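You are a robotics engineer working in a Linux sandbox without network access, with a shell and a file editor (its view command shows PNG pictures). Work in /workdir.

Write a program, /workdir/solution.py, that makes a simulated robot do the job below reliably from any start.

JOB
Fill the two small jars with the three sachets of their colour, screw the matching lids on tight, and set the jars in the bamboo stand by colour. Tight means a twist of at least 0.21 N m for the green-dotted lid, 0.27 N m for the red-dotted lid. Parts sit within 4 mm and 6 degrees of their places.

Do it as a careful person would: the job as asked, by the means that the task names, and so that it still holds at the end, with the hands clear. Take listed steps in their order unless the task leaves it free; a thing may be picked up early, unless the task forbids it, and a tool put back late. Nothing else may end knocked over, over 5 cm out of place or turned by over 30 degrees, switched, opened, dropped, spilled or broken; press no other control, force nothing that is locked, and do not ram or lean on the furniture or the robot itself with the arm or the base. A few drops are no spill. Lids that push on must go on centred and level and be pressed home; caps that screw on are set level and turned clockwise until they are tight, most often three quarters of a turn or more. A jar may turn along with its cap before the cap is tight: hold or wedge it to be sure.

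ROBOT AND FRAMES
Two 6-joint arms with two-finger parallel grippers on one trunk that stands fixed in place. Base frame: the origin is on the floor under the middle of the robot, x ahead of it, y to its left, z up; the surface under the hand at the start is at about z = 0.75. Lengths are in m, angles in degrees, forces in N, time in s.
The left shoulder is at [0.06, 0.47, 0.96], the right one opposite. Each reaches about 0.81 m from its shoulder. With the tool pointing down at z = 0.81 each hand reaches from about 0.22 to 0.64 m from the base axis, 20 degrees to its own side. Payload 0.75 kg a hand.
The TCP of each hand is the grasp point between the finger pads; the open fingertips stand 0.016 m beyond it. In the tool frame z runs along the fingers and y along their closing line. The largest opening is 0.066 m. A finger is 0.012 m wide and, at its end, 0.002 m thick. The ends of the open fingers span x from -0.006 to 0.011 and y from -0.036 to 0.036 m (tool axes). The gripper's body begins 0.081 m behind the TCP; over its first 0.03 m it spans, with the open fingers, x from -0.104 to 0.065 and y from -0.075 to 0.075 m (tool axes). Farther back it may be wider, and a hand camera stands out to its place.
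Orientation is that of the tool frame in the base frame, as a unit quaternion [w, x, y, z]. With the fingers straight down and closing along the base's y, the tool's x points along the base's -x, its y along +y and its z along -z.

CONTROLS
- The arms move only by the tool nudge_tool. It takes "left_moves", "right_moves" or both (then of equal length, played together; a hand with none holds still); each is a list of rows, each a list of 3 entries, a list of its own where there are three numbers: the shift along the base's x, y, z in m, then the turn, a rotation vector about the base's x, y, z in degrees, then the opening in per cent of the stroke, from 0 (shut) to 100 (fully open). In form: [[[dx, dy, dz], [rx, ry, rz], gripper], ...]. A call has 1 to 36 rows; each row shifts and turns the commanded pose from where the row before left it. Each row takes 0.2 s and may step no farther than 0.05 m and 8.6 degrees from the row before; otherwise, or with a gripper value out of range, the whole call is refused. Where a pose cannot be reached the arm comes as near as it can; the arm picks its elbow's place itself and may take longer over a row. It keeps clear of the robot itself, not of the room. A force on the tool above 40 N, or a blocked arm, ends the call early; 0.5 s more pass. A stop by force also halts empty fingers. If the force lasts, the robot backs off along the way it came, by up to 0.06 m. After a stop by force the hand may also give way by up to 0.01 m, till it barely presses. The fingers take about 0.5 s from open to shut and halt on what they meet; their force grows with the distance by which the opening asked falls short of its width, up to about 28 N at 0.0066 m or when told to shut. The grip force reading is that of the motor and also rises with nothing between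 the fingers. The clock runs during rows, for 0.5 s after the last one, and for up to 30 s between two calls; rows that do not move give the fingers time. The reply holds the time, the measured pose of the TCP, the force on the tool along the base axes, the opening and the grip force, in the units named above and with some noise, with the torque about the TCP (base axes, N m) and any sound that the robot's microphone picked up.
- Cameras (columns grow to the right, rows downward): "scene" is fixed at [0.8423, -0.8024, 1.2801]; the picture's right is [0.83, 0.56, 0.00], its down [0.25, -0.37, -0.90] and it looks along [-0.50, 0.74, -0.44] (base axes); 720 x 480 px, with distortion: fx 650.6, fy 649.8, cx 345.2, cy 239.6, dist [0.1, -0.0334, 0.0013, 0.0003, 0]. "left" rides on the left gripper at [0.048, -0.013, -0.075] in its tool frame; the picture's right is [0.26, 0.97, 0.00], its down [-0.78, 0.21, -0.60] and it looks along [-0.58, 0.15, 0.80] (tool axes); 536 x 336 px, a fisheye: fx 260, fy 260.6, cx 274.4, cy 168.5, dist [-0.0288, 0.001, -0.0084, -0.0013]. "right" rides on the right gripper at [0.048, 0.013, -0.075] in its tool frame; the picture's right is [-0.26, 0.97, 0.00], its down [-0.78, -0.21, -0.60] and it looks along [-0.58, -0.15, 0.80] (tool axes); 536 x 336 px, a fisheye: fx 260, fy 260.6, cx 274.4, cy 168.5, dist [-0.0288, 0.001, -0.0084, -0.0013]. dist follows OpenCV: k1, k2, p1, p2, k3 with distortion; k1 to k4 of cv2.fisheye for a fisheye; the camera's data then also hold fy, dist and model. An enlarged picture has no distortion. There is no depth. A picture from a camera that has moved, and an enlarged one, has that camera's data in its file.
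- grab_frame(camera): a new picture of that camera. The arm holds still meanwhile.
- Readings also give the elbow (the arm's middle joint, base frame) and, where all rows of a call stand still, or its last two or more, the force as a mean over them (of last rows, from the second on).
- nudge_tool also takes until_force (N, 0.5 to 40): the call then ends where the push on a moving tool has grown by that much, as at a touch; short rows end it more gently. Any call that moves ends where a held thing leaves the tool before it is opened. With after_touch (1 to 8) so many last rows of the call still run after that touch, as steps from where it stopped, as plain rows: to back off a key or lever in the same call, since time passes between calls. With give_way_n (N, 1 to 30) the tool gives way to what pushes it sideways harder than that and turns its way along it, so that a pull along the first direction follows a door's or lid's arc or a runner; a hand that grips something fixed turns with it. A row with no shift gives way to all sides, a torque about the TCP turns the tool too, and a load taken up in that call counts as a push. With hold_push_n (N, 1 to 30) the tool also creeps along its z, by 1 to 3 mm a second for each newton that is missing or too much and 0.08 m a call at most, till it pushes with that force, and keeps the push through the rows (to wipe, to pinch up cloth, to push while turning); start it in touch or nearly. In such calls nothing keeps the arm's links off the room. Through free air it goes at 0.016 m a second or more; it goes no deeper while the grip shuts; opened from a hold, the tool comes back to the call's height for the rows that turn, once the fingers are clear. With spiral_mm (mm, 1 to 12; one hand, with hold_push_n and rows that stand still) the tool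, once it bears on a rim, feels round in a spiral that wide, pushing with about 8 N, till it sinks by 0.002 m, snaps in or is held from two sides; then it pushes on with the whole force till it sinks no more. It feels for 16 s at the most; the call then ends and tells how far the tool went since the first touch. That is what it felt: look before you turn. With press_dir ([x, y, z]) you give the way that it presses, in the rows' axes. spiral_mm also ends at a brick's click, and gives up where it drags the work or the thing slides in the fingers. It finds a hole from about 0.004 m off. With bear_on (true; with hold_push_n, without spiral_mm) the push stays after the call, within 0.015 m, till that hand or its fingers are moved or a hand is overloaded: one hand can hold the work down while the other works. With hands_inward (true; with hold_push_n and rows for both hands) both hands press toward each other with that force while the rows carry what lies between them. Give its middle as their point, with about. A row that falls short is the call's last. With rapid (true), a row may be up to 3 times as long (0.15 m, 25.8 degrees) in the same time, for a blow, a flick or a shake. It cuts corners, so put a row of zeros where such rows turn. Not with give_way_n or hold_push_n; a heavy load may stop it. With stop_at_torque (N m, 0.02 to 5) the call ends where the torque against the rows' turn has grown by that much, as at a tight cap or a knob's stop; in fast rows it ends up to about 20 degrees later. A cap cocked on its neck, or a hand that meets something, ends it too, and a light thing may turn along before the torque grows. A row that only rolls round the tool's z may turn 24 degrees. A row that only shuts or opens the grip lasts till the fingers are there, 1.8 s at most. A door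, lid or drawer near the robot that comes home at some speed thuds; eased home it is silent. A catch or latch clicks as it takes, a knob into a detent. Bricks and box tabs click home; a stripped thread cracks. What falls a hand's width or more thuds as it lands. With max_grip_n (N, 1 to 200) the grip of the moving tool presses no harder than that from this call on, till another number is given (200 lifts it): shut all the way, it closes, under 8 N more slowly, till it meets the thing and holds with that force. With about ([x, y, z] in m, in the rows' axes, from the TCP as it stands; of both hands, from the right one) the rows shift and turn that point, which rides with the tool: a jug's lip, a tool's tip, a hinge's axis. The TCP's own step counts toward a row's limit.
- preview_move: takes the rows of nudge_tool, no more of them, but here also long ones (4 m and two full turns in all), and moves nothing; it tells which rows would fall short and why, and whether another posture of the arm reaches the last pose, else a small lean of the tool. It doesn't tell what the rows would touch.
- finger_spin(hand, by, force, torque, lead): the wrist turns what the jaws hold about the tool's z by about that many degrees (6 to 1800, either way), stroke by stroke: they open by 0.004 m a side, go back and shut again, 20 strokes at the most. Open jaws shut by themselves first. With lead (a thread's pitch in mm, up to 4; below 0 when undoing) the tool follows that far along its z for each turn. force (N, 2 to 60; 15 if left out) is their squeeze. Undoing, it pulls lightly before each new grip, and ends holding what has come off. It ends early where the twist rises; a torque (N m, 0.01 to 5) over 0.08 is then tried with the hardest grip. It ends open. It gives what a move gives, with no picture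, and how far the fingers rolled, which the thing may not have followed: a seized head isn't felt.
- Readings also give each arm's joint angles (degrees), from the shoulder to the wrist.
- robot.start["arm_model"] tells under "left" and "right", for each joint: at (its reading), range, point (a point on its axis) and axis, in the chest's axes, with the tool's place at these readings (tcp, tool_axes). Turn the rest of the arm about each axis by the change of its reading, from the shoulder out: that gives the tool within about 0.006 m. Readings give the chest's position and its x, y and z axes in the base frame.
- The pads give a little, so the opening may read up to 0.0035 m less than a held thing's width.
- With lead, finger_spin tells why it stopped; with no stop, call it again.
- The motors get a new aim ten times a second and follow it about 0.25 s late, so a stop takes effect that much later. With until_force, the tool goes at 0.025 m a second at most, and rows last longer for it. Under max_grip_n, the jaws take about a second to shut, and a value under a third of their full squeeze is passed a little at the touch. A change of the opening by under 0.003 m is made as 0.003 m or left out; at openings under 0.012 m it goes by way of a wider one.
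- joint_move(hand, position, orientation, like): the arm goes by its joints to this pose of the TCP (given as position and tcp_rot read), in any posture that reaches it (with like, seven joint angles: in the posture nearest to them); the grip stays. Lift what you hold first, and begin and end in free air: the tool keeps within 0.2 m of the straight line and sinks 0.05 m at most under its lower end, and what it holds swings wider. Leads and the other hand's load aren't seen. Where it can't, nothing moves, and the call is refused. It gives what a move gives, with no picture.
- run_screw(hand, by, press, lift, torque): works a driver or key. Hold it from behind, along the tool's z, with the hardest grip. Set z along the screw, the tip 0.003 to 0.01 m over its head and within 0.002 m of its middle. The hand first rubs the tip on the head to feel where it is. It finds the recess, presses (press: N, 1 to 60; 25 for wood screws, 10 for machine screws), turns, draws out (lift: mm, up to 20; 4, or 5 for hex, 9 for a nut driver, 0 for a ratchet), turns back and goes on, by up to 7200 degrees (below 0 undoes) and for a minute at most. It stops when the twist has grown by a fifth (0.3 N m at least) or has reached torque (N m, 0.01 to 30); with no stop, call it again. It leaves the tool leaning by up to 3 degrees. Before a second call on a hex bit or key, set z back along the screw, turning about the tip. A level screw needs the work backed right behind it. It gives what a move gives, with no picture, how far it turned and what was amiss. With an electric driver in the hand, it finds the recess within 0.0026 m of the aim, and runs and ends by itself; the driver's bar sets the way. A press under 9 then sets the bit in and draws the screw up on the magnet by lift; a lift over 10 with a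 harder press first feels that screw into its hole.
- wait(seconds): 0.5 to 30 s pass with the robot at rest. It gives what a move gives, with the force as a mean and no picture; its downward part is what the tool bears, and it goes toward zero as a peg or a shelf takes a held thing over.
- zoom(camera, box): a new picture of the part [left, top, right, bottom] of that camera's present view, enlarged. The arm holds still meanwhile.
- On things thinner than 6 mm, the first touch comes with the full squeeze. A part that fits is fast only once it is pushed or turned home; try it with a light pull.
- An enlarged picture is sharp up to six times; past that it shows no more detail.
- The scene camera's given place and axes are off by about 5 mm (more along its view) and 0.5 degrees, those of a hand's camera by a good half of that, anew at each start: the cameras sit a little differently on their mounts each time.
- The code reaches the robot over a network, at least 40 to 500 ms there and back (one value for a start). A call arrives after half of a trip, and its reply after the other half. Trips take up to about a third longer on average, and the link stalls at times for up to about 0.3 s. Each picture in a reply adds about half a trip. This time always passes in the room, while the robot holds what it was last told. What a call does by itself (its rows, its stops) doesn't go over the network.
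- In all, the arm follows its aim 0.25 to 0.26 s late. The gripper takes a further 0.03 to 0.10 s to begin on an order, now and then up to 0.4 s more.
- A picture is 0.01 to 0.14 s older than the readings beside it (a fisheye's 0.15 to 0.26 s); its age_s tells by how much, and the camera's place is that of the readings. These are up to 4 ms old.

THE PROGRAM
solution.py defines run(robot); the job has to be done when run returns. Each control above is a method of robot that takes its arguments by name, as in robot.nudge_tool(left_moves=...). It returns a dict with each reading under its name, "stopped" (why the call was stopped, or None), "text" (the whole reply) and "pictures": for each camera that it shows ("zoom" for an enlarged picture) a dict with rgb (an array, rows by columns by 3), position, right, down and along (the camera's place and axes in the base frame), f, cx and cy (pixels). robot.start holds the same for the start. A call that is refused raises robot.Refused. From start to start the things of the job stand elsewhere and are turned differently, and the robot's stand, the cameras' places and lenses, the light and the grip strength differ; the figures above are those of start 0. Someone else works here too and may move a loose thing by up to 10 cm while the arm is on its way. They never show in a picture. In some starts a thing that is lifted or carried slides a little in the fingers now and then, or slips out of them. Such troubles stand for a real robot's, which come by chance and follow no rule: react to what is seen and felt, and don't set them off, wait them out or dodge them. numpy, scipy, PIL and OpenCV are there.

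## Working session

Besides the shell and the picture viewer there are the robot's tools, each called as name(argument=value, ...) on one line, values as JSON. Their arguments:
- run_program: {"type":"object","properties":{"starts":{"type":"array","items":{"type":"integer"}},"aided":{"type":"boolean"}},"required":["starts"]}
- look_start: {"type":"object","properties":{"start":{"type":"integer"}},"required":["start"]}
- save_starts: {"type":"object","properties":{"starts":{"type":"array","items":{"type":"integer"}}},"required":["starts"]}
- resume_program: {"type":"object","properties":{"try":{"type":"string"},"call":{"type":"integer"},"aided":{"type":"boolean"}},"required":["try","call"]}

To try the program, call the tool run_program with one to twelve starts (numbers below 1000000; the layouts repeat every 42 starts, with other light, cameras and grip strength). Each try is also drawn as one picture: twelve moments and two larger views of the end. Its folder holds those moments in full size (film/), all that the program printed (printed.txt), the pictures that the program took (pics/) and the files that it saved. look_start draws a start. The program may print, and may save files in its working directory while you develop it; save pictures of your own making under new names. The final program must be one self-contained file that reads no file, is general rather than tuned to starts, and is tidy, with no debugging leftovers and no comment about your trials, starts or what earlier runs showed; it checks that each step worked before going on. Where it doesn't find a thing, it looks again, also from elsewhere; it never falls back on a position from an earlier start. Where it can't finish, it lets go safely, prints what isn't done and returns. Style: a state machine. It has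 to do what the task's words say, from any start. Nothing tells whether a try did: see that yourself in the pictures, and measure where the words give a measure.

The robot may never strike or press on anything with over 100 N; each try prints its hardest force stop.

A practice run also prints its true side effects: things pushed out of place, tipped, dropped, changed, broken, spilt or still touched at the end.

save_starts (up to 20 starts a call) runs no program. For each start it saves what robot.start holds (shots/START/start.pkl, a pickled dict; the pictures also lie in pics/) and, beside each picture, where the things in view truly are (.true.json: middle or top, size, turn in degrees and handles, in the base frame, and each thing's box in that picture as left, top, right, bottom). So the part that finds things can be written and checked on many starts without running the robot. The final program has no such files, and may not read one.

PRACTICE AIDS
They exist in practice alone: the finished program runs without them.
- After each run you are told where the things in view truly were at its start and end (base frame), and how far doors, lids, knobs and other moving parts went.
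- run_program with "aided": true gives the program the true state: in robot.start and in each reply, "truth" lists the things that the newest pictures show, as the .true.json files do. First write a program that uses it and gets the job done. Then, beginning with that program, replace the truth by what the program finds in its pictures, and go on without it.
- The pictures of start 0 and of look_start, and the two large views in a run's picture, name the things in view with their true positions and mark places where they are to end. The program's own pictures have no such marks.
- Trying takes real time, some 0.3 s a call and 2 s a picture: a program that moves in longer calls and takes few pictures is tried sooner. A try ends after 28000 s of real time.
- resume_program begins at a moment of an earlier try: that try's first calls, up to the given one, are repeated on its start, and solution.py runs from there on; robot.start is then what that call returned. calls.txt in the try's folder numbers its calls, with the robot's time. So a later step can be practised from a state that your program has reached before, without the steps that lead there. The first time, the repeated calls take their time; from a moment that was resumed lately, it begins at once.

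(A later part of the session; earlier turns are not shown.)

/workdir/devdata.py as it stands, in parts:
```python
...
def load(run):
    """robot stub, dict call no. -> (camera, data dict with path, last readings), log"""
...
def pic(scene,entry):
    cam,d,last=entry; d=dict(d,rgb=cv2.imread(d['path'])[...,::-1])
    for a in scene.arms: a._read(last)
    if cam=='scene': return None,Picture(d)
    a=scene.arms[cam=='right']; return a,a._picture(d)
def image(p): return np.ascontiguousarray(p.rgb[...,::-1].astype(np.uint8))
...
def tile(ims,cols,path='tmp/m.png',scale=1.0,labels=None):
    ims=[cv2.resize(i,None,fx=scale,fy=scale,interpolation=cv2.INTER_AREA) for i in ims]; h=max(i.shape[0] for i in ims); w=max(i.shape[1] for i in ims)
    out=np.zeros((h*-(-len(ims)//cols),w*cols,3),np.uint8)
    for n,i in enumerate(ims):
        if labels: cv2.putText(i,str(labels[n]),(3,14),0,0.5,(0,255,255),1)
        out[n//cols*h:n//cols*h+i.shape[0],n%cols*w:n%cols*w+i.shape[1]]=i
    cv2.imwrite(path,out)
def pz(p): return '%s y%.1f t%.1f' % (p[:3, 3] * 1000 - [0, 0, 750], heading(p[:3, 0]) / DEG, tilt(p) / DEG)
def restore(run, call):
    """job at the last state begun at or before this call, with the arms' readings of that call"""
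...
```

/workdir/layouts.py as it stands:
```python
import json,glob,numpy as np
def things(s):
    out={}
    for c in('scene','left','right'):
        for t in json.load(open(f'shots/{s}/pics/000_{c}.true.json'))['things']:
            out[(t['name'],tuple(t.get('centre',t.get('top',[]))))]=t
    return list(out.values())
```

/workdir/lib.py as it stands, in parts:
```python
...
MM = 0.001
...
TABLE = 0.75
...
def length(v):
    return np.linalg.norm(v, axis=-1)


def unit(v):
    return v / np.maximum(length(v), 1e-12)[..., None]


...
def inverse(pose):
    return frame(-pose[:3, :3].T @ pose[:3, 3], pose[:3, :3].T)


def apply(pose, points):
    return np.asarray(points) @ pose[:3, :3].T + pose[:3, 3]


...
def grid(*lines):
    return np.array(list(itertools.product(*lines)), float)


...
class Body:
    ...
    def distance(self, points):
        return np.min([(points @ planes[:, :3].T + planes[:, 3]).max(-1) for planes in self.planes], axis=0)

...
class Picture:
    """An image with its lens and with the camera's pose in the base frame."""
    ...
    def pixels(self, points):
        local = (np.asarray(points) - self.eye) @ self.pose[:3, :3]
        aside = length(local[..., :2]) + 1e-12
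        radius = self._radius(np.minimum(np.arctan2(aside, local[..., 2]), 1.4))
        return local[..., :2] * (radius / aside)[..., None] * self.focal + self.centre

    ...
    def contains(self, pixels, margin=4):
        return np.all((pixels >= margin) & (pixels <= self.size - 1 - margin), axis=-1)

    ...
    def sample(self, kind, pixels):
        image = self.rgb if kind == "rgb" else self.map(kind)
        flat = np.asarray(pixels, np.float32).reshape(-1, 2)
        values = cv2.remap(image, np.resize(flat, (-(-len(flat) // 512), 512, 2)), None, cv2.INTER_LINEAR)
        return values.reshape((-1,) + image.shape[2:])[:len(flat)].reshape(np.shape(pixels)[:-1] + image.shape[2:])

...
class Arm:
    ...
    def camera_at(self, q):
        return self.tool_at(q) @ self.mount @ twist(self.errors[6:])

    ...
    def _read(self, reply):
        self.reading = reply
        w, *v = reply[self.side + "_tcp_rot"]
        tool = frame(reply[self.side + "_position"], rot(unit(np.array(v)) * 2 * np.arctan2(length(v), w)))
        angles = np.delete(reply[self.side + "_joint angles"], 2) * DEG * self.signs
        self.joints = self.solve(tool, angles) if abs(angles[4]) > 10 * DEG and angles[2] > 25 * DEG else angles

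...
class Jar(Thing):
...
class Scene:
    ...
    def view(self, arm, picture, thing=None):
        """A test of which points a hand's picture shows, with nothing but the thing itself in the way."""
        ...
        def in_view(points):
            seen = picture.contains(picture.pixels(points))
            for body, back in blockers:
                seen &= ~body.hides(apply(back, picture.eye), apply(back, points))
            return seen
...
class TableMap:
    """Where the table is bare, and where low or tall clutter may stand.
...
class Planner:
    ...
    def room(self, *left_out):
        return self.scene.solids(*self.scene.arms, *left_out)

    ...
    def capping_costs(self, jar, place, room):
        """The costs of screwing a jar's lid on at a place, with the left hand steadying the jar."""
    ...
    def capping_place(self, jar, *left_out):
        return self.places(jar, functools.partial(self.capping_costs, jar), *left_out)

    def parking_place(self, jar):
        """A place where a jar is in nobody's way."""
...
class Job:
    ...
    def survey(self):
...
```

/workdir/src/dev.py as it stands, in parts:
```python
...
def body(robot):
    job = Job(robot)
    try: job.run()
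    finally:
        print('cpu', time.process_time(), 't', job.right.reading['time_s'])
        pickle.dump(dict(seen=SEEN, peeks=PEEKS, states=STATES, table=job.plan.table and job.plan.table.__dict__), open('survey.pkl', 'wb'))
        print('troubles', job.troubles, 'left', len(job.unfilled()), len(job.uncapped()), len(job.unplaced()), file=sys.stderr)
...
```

```bash
cd /workdir && cat > an90.py <<'E'
import sys
from devdata import *
job,pics,log=restore(sys.argv[1],int(sys.argv[2])); plan=job.plan; sc=job.scene
T=plan.table
def px(p): return (int((0.7-p[1])/0.01*6), int((0.9-p[0])/0.01*6))
im=np.zeros(T.room.shape+(3,),np.uint8); im[T.room>0]=(120,120,120); im[T.room>Jar.RADIUS]=(200,200,200); im[T.low>0,2]=180; im[T.tall>0,0]=255
im=cv2.resize(im[::-1,::-1],None,fx=6,fy=6,interpolation=cv2.INTER_NEAREST)
for t in sc.loose:
    pts=apply(t.pose,t.body.points); h=cv2.convexHull(np.array([px(p) for p in pts])); cv2.polylines(im,[h],True,{'green':(0,200,0),'red':(0,0,255),None:(0,120,200)}[t.colour],1)
cv2.imwrite('tmp/m.png',im)
for jar in job.jars:
    print(jar.name,pz(jar.pose),jar.holder)
    other,=set(job.jars)-{jar}
    if not jar.holder: print('  here',list(np.round(list(itertools.islice(plan.capping_costs(jar,jar.pose,plan.room(jar)),2)),1)))
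    for what,(p,c) in (('cap',plan.capping_place(jar)),('cap w/o other',plan.capping_place(jar,other)),('park',plan.parking_place(jar))):
        print('  ',what,None if p is None else p[:2,3]*1000,round(c,1))
E
python3 an90.py 032_start47 162; python3 an90.py 032_start47 363
```

```text
green jar [ 530.5 -272.7   -0. ] y1.1 t0.0 None
  here [np.float64(2001.2), np.float64(1000.0)]
   cap [375.   0.] 56.5
   cap w/o other [375.   0.] 56.5
   park [390. 120.] 11.1
red jar [272.8 -20.3  60.8] y56.1 t23.5 <lib.Arm object at 0x7f1bfd46cf50>
   cap [ 450. -150.] 113.5
   cap w/o other [ 450. -150.] 106.7
   park [390. 120.] 50.7
green jar [402.8 -73.6  -0.1] y48.9 t0.0 None
  here [np.float64(2.4), np.float64(4.8)]
   cap [ 465. -135.] 14.2
   cap w/o other [ 465. -150.] 13.8
   park [ 525. -105.] 6.2
red jar [388.6 120.8  -0.1] y60.5 t0.0 None
  here [np.float64(1037.0), np.float64(0.2)]
   cap [495. -90.] 261.0
   cap w/o other [ 465. -135.] 104.2
   park [375. 150.] 16.5
```

View /workdir/tmp/m.png

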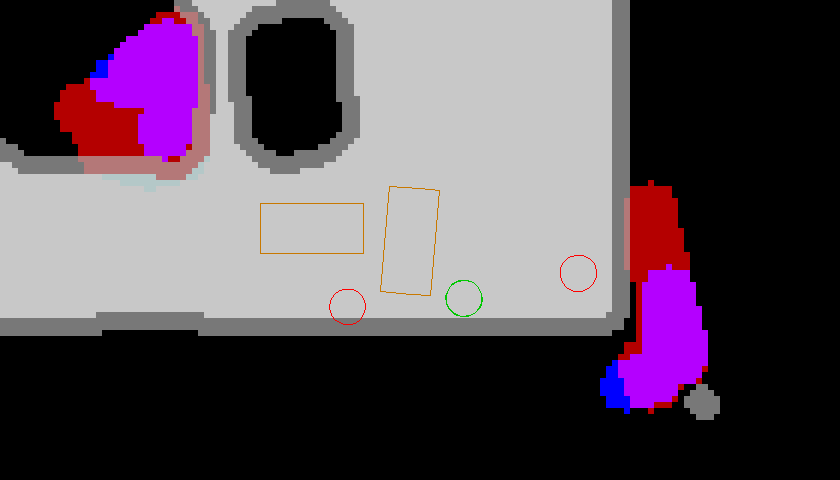

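```bash
cd /workdir && ls *.py | tr '\n' ' '; grep -l TableMap an*.py fake.py; cat > an91.py <<'E'
# table maps, rebuilt with the present code from the logged pictures
import sys,glob
from devdata import *
def views_of(run):
    S=pickle.load(open('runs/'+run+'/survey.pkl','rb')); n=[s[0] for s in S['states'] if s[1]=='find_again'][0]
    job,pics,log=restore(run,n); views=[]
    for i,e in pics.items():
        if i<=n and e[1]['kind']=='grab_frame' and e[0]!='scene': views.append(pic(job.scene,e))
    last=[rep for _,_,rep in log[:n] if 'left_position' in rep][-1]
    for a in job.scene.arms: a._read(last)
    btn=None
    for _,_,rep in [(0,0,job.robot.start)]+log:
        for t in rep.get('truth') or []:
            if 'centre' in t and 'tare' in t['name']: btn=np.array(t['centre'])
        if btn is not None: break
    return job,views,btn
def show(job,T,btn,k=2):
    def px(p): return (int((0.7-p[1])/0.01*k), int((0.9-p[0])/0.01*k))
    im=np.zeros(T.room.shape+(3,),np.uint8); im[T.room>0]=(150,150,150); im[T.low>0,2]=230; im[T.tall>0,0]=255
    im=cv2.resize(im[::-1,::-1],None,fx=k,fy=k,interpolation=cv2.INTER_NEAREST)
    for t in job.scene.loose:
        pts=apply(t.pose,t.body.points); h=cv2.convexHull(np.array([px(p) for p in pts])); cv2.polylines(im,[h],True,{'green':(0,200,0),'red':(0,0,255),None:(0,120,200)}[t.colour],1)
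    if btn is not None:
        cv2.circle(im,px(btn+(0.073,-0.37,0)),int(8*k),(0,255,255),1)
        cv2.polylines(im,[np.array([px(btn+(x,y,0)) for x,y in ((0.5,-0.495),(-0.305,-0.495),(-0.305,0.9))])],False,(0,255,255),1)
        cv2.polylines(im,[np.array([px(btn+(x,y,0)) for x,y in ((0.5,0.235),(-0.024,0.235),(-0.024,0.9))])],False,(0,255,255),1)
    return im
if __name__=='__main__':
    runs=[r[5:] for g in sys.argv[1:] for r in sorted(glob.glob('runs/%s*'%g))]; ims=[]
    for run in runs:
        job,views,btn=views_of(run); ims.append(show(job,TableMap(job.scene,views),btn))
    tile(ims,5,labels=runs)
E
time python3 an91.py 032 023 031
```

```text
an1.py an10.py an11.py an12.py an13.py an14.py an15.py an16.py an17.py an18.py an19.py an2.py an20.py an21.py an22.py an23.py an24.py an3.py an30.py an31.py an32.py an33.py an34.py an35.py an36.py an37.py an4.py an40.py an41.py an42.py an43.py an44.py an45.py an46.py an47.py an48.py an5.py an50.py an51.py an52.py an53.py an54.py an55.py an56.py an57.py an6.py an60.py an61.py an62.py an63.py an64.py an65.py an66.py an67.py an7.py an70.py an71.py an72.py an73.py an74.py an75.py an76.py an8.py an80.py an81.py an82.py an83.py an84.py an85.py an86.py an9.py an90.py body.py devdata.py devlib.py edit.py exp1.py fake.py geo.py hooks_body.py layouts.py lib.py mkhooks.py mont.py pk.py plot.py replay.py solution.py t1.py tools_montage.py an33.py
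fake.py
real	0m26.267s
user	0m49.162s
sys	0m0.252s
```

View /workdir/tmp/m.png

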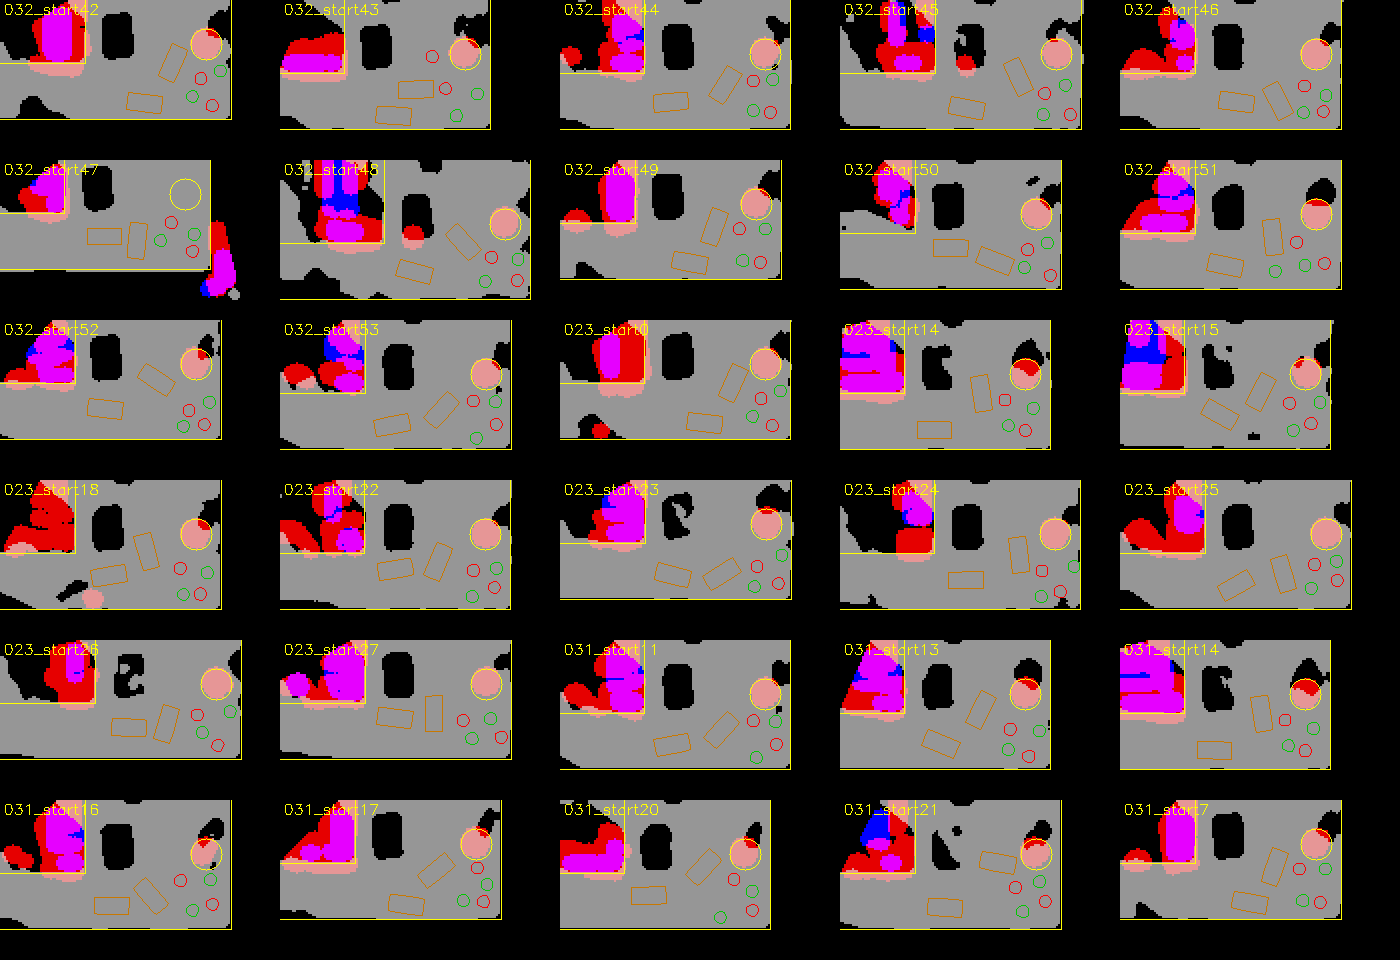

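```bash
cd /workdir && cat > an92.py <<'E'
import sys
from an91 import *
job,views,btn=views_of(sys.argv[1]); scene=job.scene
cells=grid(*TableMap.LINES,[TABLE]); near=np.min([t.body.distance(apply(inverse(t.pose),cells+Z*MM)) for t in scene.loose],0); ims=[]; ims2=[]
for arm,p in views:
    p.pose=arm.camera_at(p.joints); in_view=scene.view(arm,p); rgb=p.sample('rgb',p.pixels(cells)); tints=np.diff(np.log(rgb+10))
    seen=in_view(cells)&(unit(p.eye-cells)[:,2]>0.3); rt=seen&(near>0.015)&(near<0.04)
    im=image(p); ims.append(im); m=im.copy()
    if rt.sum()>20:
        med=np.median(tints[rt],0); print(arm.side,np.round(med*100),np.median(rgb[rt],0))
        ok=length(np.diff(np.log(p.rgb+10))-med)<0.14; m[ok]=(0,255,0)
    ims2.append(m)
n=6
tile(ims[:n]+ims2[:n],3,scale=0.8)
E
python3 an92.py 032_start47
```

```text
right [26. -9.] [129.9 172.4 156.3]
right [26. -8.] [137.4 181.9 166.3]
right [ 26. -10.] [137.8 180.3 161.1]
right [26. -8.] [152.7 202.8 187. ]
right [27. -7.] [141.3 187.4 170.4]
right [26. -9.] [137.2 181.3 166.2]
right [26. -9.] [121.7 161.2 143.9]
right [ 26. -10.] [115.5 151.8 134.5]
right [ 26. -11.] [126.  165.8 146.5]
right [26. -9.] [150.  197.5 179.3]
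right [27. -6.] [151.4 199.  187.4]
left [ -8. -27.] [179.5 165.9 124. ]
left [ -7. -22.] [194.6 181.8 144.2]
left [ -8. -28.] [167.5 151.7 110. ]
left [ -7. -26.] [193.8 179.  134.1]
left [ -8. -25.] [191.  177.1 135. ]
left [ -8. -27.] [159.5 147.5 108.7]
left [ -8. -27.] [179.1 165.1 123.4]
```

View /workdir/tmp/m.png

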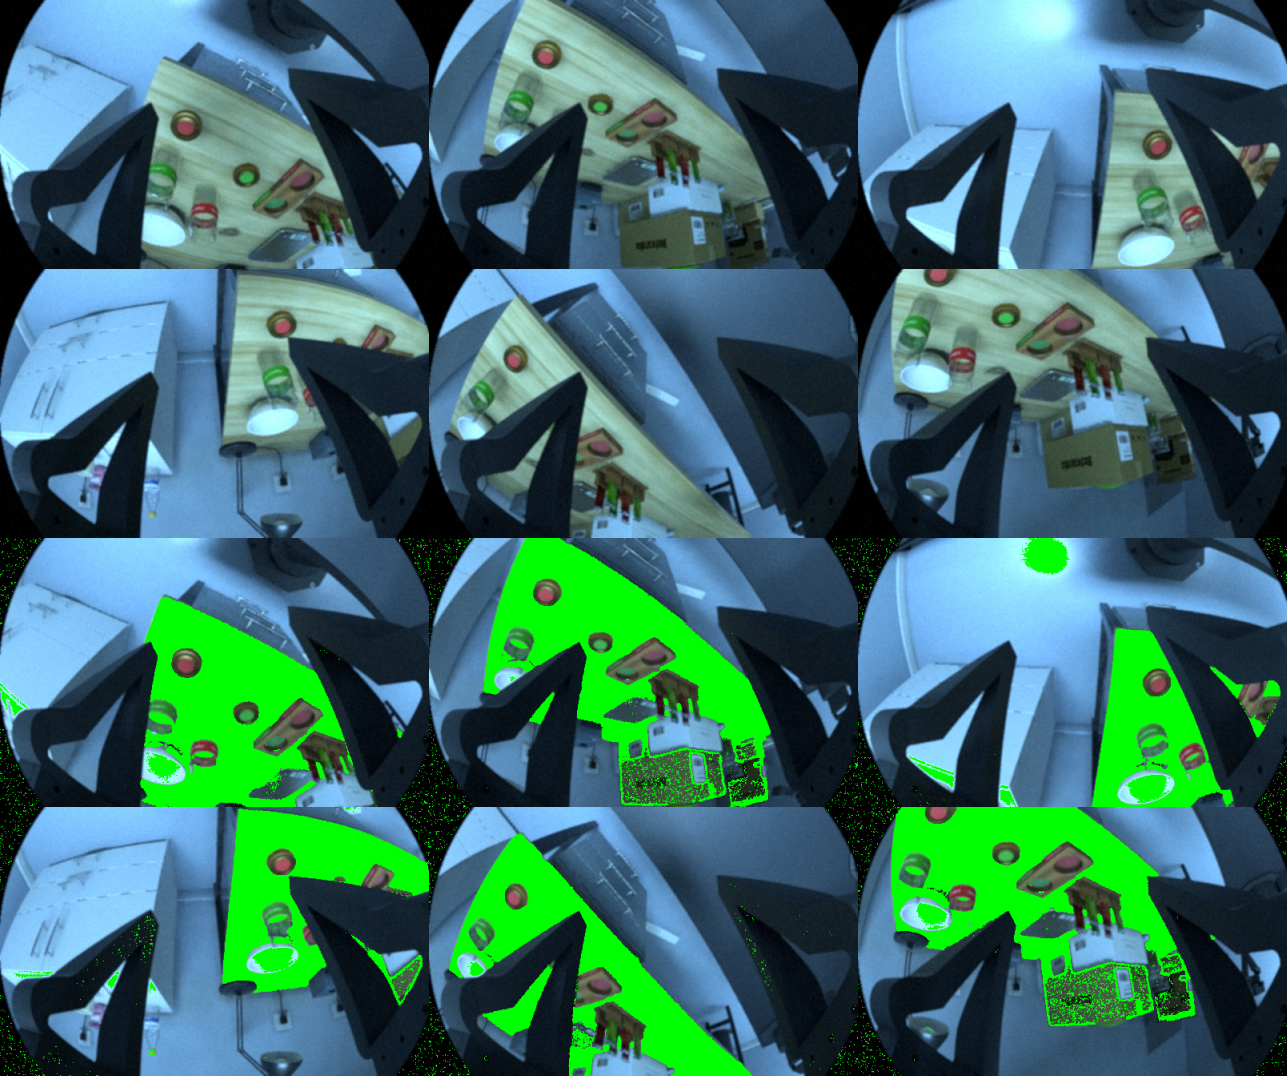

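```bash
cd /workdir && ls shots | tr '\n' ' '; echo; ls runs | sed 's/_start.*//' | sort | uniq -c | tr '\n' ' '; du -sh runs shots; df -h . | tail -1
```

```text
0 1 10 11 12 13 14 15 16 17 18 19 2 20 21 22 23 24 25 26 27 28 29 3 30 31 32 33 34 35 36 37 38 39 4 5 6 7 8 9 
      1 003       3 004       1 005       4 006       1 007       1 008       1 009       1 010       1 011       1 012       3 013       1 014       1 015       2 016       8 017       1 018      10 019       8 020      10 021       1 022      10 023       1 024      12 025       8 026       6 027       8 028       1 029       8 030       8 031      12 032 8.0G	runs
122M	shots
/dev/vda        252G  9.6G   72G  12% /
```

save_starts(starts=[1008,1009,1010,1011,1012,1013,1014,1015,1016,1017,1018,1019,1020,1021,1022,1023,1024,1025,1026,1027])

```text
shots/1008: start.pkl, pics/000_scene.true.json, pics/000_right.true.json, pics/000_left.true.json
shots/1009: start.pkl, pics/000_scene.true.json, pics/000_right.true.json, pics/000_left.true.json
shots/1010: start.pkl, pics/000_scene.true.json, pics/000_right.true.json, pics/000_left.true.json
shots/1011: start.pkl, pics/000_scene.true.json, pics/000_right.true.json, pics/000_left.true.json
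shots/1012: start.pkl, pics/000_scene.true.json, pics/000_right.true.json, pics/000_left.true.json
shots/1013: start.pkl, pics/000_scene.true.json, pics/000_right.true.json, pics/000_left.true.json
shots/1014: start.pkl, pics/000_scene.true.json, pics/000_right.true.json, pics/000_left.true.json
shots/1015: start.pkl, pics/000_scene.true.json, pics/000_right.true.json, pics/000_left.true.json
shots/1016: start.pkl, pics/000_scene.true.json, pics/000_right.true.json, pics/000_left.true.json
shots/1017: start.pkl, pics/000_scene.true.json, pics/000_right.true.json, pics/000_left.true.json
shots/1018: start.pkl, pics/000_scene.true.json, pics/000_right.true.json, pics/000_left.true.json
shots/1019: start.pkl, pics/000_scene.true.json, pics/000_right.true.json, pics/000_left.true.json
shots/1020: start.pkl, pics/000_scene.true.json, pics/000_right.true.json, pics/000_left.true.json
shots/1021: start.pkl, pics/000_scene.true.json, pics/000_right.true.json, pics/000_left.true.json
shots/1022: start.pkl, pics/000_scene.true.json, pics/000_right.true.json, pics/000_left.true.json
shots/1023: start.pkl, pics/000_scene.true.json, pics/000_right.true.json, pics/000_left.true.json
shots/1024: start.pkl, pics/000_scene.true.json, pics/000_right.true.json, pics/000_left.true.json
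shots/1025: start.pkl, pics/000_scene.true.json, pics/000_right.true.json, pics/000_left.true.json
shots/1026: start.pkl, pics/000_scene.true.json, pics/000_right.true.json, pics/000_left.true.json
shots/1027: start.pkl, pics/000_scene.true.json, pics/000_right.true.json, pics/000_left.true.json
```

save_starts(starts=[1028,1029,1030,1031,1032,1033,1034,1035,1036,1037,1038,1039,1040,1041,1042,1043,1044,1045,1046,1047])

```text
shots/1028: start.pkl, pics/000_scene.true.json, pics/000_right.true.json, pics/000_left.true.json
shots/1029: start.pkl, pics/000_scene.true.json, pics/000_right.true.json, pics/000_left.true.json
shots/1030: start.pkl, pics/000_scene.true.json, pics/000_right.true.json, pics/000_left.true.json
shots/1031: start.pkl, pics/000_scene.true.json, pics/000_right.true.json, pics/000_left.true.json
shots/1032: start.pkl, pics/000_scene.true.json, pics/000_right.true.json, pics/000_left.true.json
shots/1033: start.pkl, pics/000_scene.true.json, pics/000_right.true.json, pics/000_left.true.json
shots/1034: start.pkl, pics/000_scene.true.json, pics/000_right.true.json, pics/000_left.true.json
shots/1035: start.pkl, pics/000_scene.true.json, pics/000_right.true.json, pics/000_left.true.json
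shots/1036: start.pkl, pics/000_scene.true.json, pics/000_right.true.json, pics/000_left.true.json
shots/1037: start.pkl, pics/000_scene.true.json, pics/000_right.true.json, pics/000_left.true.json
shots/1038: start.pkl, pics/000_scene.true.json, pics/000_right.true.json, pics/000_left.true.json
shots/1039: start.pkl, pics/000_scene.true.json, pics/000_right.true.json, pics/000_left.true.json
shots/1040: start.pkl, pics/000_scene.true.json, pics/000_right.true.json, pics/000_left.true.json
shots/1041: start.pkl, pics/000_scene.true.json, pics/000_right.true.json, pics/000_left.true.json
shots/1042: start.pkl, pics/000_scene.true.json, pics/000_right.true.json, pics/000_left.true.json
shots/1043: start.pkl, pics/000_scene.true.json, pics/000_right.true.json, pics/000_left.true.json
shots/1044: start.pkl, pics/000_scene.true.json, pics/000_right.true.json, pics/000_left.true.json
shots/1045: start.pkl, pics/000_scene.true.json, pics/000_right.true.json, pics/000_left.true.json
shots/1046: start.pkl, pics/000_scene.true.json, pics/000_right.true.json, pics/000_left.true.json
shots/1047: start.pkl, pics/000_scene.true.json, pics/000_right.true.json, pics/000_left.true.json
```

save_starts(starts=[1050,1051,1052,1053,1054,1055,1056,1057,1058,1059,1060,1061,1062,1063,1064,1065,1066,1067,1068,1069])

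```text
shots/1050: start.pkl, pics/000_scene.true.json, pics/000_right.true.json, pics/000_left.true.json
shots/1051: start.pkl, pics/000_scene.true.json, pics/000_right.true.json, pics/000_left.true.json
shots/1052: start.pkl, pics/000_scene.true.json, pics/000_right.true.json, pics/000_left.true.json
shots/1053: start.pkl, pics/000_scene.true.json, pics/000_right.true.json, pics/000_left.true.json
shots/1054: start.pkl, pics/000_scene.true.json, pics/000_right.true.json, pics/000_left.true.json
shots/1055: start.pkl, pics/000_scene.true.json, pics/000_right.true.json, pics/000_left.true.json
shots/1056: start.pkl, pics/000_scene.true.json, pics/000_right.true.json, pics/000_left.true.json
shots/1057: start.pkl, pics/000_scene.true.json, pics/000_right.true.json, pics/000_left.true.json
shots/1058: start.pkl, pics/000_scene.true.json, pics/000_right.true.json, pics/000_left.true.json
shots/1059: start.pkl, pics/000_scene.true.json, pics/000_right.true.json, pics/000_left.true.json
shots/1060: start.pkl, pics/000_scene.true.json, pics/000_right.true.json, pics/000_left.true.json
shots/1061: start.pkl, pics/000_scene.true.json, pics/000_right.true.json, pics/000_left.true.json
shots/1062: start.pkl, pics/000_scene.true.json, pics/000_right.true.json, pics/000_left.true.json
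shots/1063: start.pkl, pics/000_scene.true.json, pics/000_right.true.json, pics/000_left.true.json
shots/1064: start.pkl, pics/000_scene.true.json, pics/000_right.true.json, pics/000_left.true.json
shots/1065: start.pkl, pics/000_scene.true.json, pics/000_right.true.json, pics/000_left.true.json
shots/1066: start.pkl, pics/000_scene.true.json, pics/000_right.true.json, pics/000_left.true.json
shots/1067: start.pkl, pics/000_scene.true.json, pics/000_right.true.json, pics/000_left.true.json
shots/1068: start.pkl, pics/000_scene.true.json, pics/000_right.true.json, pics/000_left.true.json
shots/1069: start.pkl, pics/000_scene.true.json, pics/000_right.true.json, pics/000_left.true.json
```

save_starts(starts=[1070,1071,1072,1073,1074,1075,1076,1077,1078,1079,1080,1081,1082,1083,1084,1085,1086,1087,1088,1089])

```text
shots/1070: start.pkl, pics/000_scene.true.json, pics/000_right.true.json, pics/000_left.true.json
shots/1071: start.pkl, pics/000_scene.true.json, pics/000_right.true.json, pics/000_left.true.json
shots/1072: start.pkl, pics/000_scene.true.json, pics/000_right.true.json, pics/000_left.true.json
shots/1073: start.pkl, pics/000_scene.true.json, pics/000_right.true.json, pics/000_left.true.json
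shots/1074: start.pkl, pics/000_scene.true.json, pics/000_right.true.json, pics/000_left.true.json
shots/1075: start.pkl, pics/000_scene.true.json, pics/000_right.true.json, pics/000_left.true.json
shots/1076: start.pkl, pics/000_scene.true.json, pics/000_right.true.json, pics/000_left.true.json
shots/1077: start.pkl, pics/000_scene.true.json, pics/000_right.true.json, pics/000_left.true.json
shots/1078: start.pkl, pics/000_scene.true.json, pics/000_right.true.json, pics/000_left.true.json
shots/1079: start.pkl, pics/000_scene.true.json, pics/000_right.true.json, pics/000_left.true.json
shots/1080: start.pkl, pics/000_scene.true.json, pics/000_right.true.json, pics/000_left.true.json
shots/1081: start.pkl, pics/000_scene.true.json, pics/000_right.true.json, pics/000_left.true.json
shots/1082: start.pkl, pics/000_scene.true.json, pics/000_right.true.json, pics/000_left.true.json
shots/1083: start.pkl, pics/000_scene.true.json, pics/000_right.true.json, pics/000_left.true.json
shots/1084: start.pkl, pics/000_scene.true.json, pics/000_right.true.json, pics/000_left.true.json
shots/1085: start.pkl, pics/000_scene.true.json, pics/000_right.true.json, pics/000_left.true.json
shots/1086: start.pkl, pics/000_scene.true.json, pics/000_right.true.json, pics/000_left.true.json
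shots/1087: start.pkl, pics/000_scene.true.json, pics/000_right.true.json, pics/000_left.true.json
shots/1088: start.pkl, pics/000_scene.true.json, pics/000_right.true.json, pics/000_left.true.json
shots/1089: start.pkl, pics/000_scene.true.json, pics/000_right.true.json, pics/000_left.true.json
```

```bash
cd /workdir && cat > an93.py <<'E'
import sys
from devdata import *
rows=[]
files=[(int(f.split('/')[1]),f) for f in glob.glob('shots/*/start.pkl')]+[(int(f.split('start')[1][:-1]),f) for f in glob.glob('runs/032*/start.pkl')]
P={}
for n,f in sorted(files):
    st=pickle.load(open(f,'rb'))
    for side in ('left','right'):
        p=Picture(st['pictures'][side]); cells=grid(np.arange(0.36,0.56,0.005),np.arange(-0.3,0.15,0.005),[TABLE])
        px=p.pixels(cells); rgb=p.sample('rgb',px[p.contains(px)]); rgb=rgb[rgb.max(1)>90]
        t=np.median(np.diff(np.log(rgb+10)),0) if len(rgb) else np.zeros(2)
        lap=cv2.cvtColor(p.rgb,cv2.COLOR_RGB2GRAY); 
        rows.append((n,side=='right',*t,np.median(rgb.max(1)) if len(rgb) else 0,len(rgb))); P[n,side=='right']=p
R=np.array(rows); np.set_printoptions(precision=2)
for s in (0,1):
    r=R[R[:,1]==s]; print('side',s,'mean',r[:,2:].mean(0),'sd',r[:,2:].std(0),'min',r[:,2:].min(0),'max',r[:,2:].max(0))
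print('corr l/r',[np.corrcoef(R[0::2,k],R[1::2,k])[0,1] for k in (2,3,4)], 'gr/bg',np.corrcoef(R[:,2],R[:,3])[0,1])
d=length((R[:,2:4]-R[:,2:4].mean(0))); o=np.argsort(-d)[:16]; print(R[o])
tile([image(P[int(R[i,0]),bool(R[i,1])]) for i in o],4,scale=0.6,labels=['%d %s'%(R[i,0],'lr'[int(R[i,1])]) for i in o])
E
python3 an93.py
```

```text
side 0 mean [  -0.11   -0.32  161.07 2184.33] sd [  0.03   0.04  21.42 537.  ] min [ -0.21  -0.42 111.47  53.  ] max [  -0.     -0.11  254.05 3197.  ]
side 1 mean [  -0.11   -0.31  166.15 2659.95] sd [  0.05   0.05  20.33 296.15] min [  -0.22   -0.43  113.75 1608.  ] max [   0.27   -0.08  223.83 3203.  ]
corr l/r [np.float64(0.3155032656868247), np.float64(0.6360895488613574), np.float64(0.5396740288364452)] gr/bg 0.7134848101133042
[[  47.      1.      0.27   -0.08  156.61 2490.  ]
 [1036.      0.     -0.06   -0.11  147.    151.  ]
 [1045.      1.     -0.06   -0.17  143.67 3060.  ]
 [1039.      0.     -0.21   -0.42  173.6  2234.  ]
 [1087.      1.     -0.05   -0.18  161.63 2783.  ]
 [  52.      1.     -0.03   -0.21  140.87 2591.  ]
 [1040.      0.     -0.     -0.25  159.84 1921.  ]
 [1063.      1.     -0.18   -0.41  169.58 2854.  ]
 [   6.      1.     -0.05   -0.21  155.3  2785.  ]
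 [1052.      1.     -0.14   -0.43  155.38 2899.  ]
 [  48.      1.     -0.22   -0.34  149.03 3140.  ]
 [1025.      1.     -0.03   -0.23  175.73 2768.  ]
 [  25.      0.     -0.19   -0.4   165.28 2328.  ]
 [  18.      0.     -0.02   -0.29  254.05 2393.  ]
 [1050.      1.     -0.08   -0.22  159.57 2742.  ]
 [  32.      0.     -0.18   -0.37  208.27 2617.  ]]
```

View /workdir/tmp/m.png

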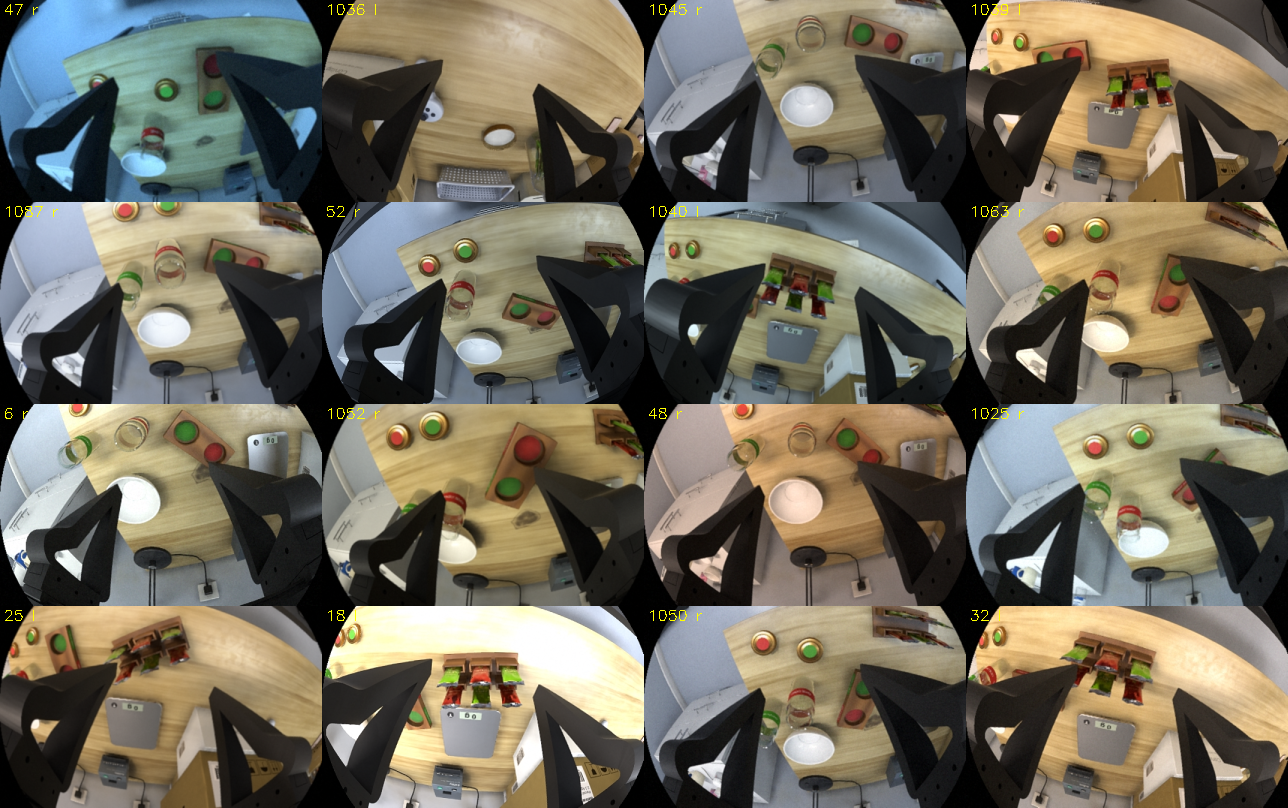

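```bash
cd /workdir && cat > an94.py <<'E'
import sys
from devdata import *
rows=[]
files=[(int(f.split('/')[1]),f) for f in glob.glob('shots/*/start.pkl')]+[(int(f.split('start')[1][:-1]),f) for f in glob.glob('runs/032*/start.pkl')]
P={}
for n,f in sorted(files):
    st=pickle.load(open(f,'rb'))
    for side in ('left','right'):
        p=Picture(st['pictures'][side]); cells=grid(np.arange(0.36,0.55,0.005),np.arange(-0.3,0.7,0.005),[TABLE])
        px=p.pixels(cells); rgb=p.sample('rgb',px[p.contains(px)]); n0=len(rgb); rgb=rgb[rgb.max(1)>0.6*np.percentile(rgb.max(1),80)]
        t=np.median(np.diff(np.log(rgb+10)),0)
        g=cv2.cvtColor(p.rgb,cv2.COLOR_RGB2GRAY); hp=g-cv2.medianBlur(g,5); dark=cv2.erode((cv2.GaussianBlur(g,(0,0),2)<70).astype(np.uint8),np.ones((9,9)))>0; dark[:, :80]=0; dark[:,-80:]=0
        noise=hp[dark].std()
        gx=np.hypot(cv2.Sobel(g,cv2.CV_32F,1,0),cv2.Sobel(g,cv2.CV_32F,0,1)); g2=cv2.GaussianBlur(g,(0,0),2); gx2=np.hypot(cv2.Sobel(g2,cv2.CV_32F,1,0),cv2.Sobel(g2,cv2.CV_32F,0,1))
        sharp=np.percentile(gx,99.5)/np.percentile(gx2,99.5)
        rows.append((n,side=='right',*t,np.median(rgb.max(1)),len(rgb),noise,sharp,np.median(g[dark]))); P[n,side=='right']=p
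R=np.array(rows); np.set_printoptions(precision=2)
print('mean',R[:,2:].mean(0),'\nsd',R[:,2:].std(0),'\nmin',R[:,2:].min(0),'\nmax',R[:,2:].max(0))
o=list(np.argsort(-R[:,6])[:4])+list(np.argsort(R[:,7])[:4])+list(np.argsort(R[:,4])[:4])+list(np.argsort(-R[:,4])[:4]); print(R[o]); print(R[np.argsort(-length(R[:,2:4]-R[:,2:4].mean(0)))[:6]])
tile([image(P[int(R[i,0]),bool(R[i,1])]) for i in o],4,scale=0.65,labels=['%d %s'%(R[i,0],'lr'[int(R[i,1])]) for i in o])
E
python3 an94.py
```

```text
mean [  -0.1    -0.28  162.99 4204.69    2.22    2.13   24.13] 
sd [   0.04    0.05   23.12 1037.13    0.65    0.22    3.99] 
min [  -0.22   -0.42  101.89 1565.      0.98    1.65   15.7 ] 
max [   0.27   -0.09  254.09 6370.      4.02    2.85   42.67]
[[1010.      0.     -0.15   -0.39  139.82 5634.      4.02    2.34   27.26]
 [1056.      0.     -0.07   -0.25  155.14 5174.      3.99    2.33   25.52]
 [1074.      0.     -0.15   -0.3   166.44 5019.      3.93    2.41   23.97]
 [1076.      0.     -0.1    -0.26  174.75 5470.      3.92    2.53   24.  ]
 [  23.      0.     -0.09   -0.34  173.69 6001.      1.71    1.65   34.89]
 [  47.      1.      0.27   -0.09  152.02 3727.      2.31    1.67   19.05]
 [1008.      0.     -0.11   -0.34  142.66 5033.      1.55    1.69   25.69]
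 [1019.      1.     -0.13   -0.32  158.84 3403.      1.71    1.69   23.63]
 [1034.      1.     -0.06   -0.23  101.89 4072.      3.88    2.5    15.7 ]
 [1069.      1.     -0.1    -0.31  105.73 2965.      2.6     2.05   17.44]
 [1052.      0.     -0.09   -0.37  107.82 4887.      2.67    2.01   20.06]
 [1027.      0.     -0.13   -0.34  110.02 5054.      2.31    1.82   19.47]
 [  18.      0.     -0.02   -0.22  254.09 4648.      1.49    2.53   42.67]
 [  17.      0.     -0.12   -0.34  244.59 6218.      1.28    2.15   38.11]
 [   9.      1.     -0.09   -0.26  228.38 3476.      1.49    2.12   32.47]
 [1053.      0.     -0.08   -0.21  224.29 5252.      2.05    2.18   30.54]]
[[  47.      1.      0.27   -0.09  152.02 3727.      2.31    1.67   19.05]
 [1045.      1.     -0.05   -0.15  141.77 3380.      1.4     1.94   19.7 ]
 [1052.      1.     -0.14   -0.42  155.78 3100.      1.24    1.87   19.8 ]
 [1040.      0.      0.02   -0.21  160.05 4602.      1.8     2.06   24.99]
 [  48.      1.     -0.22   -0.33  148.99 3244.      1.88    1.98   18.68]
 [1039.      0.     -0.19   -0.38  170.77 4351.      1.76    2.16   29.04]]
```

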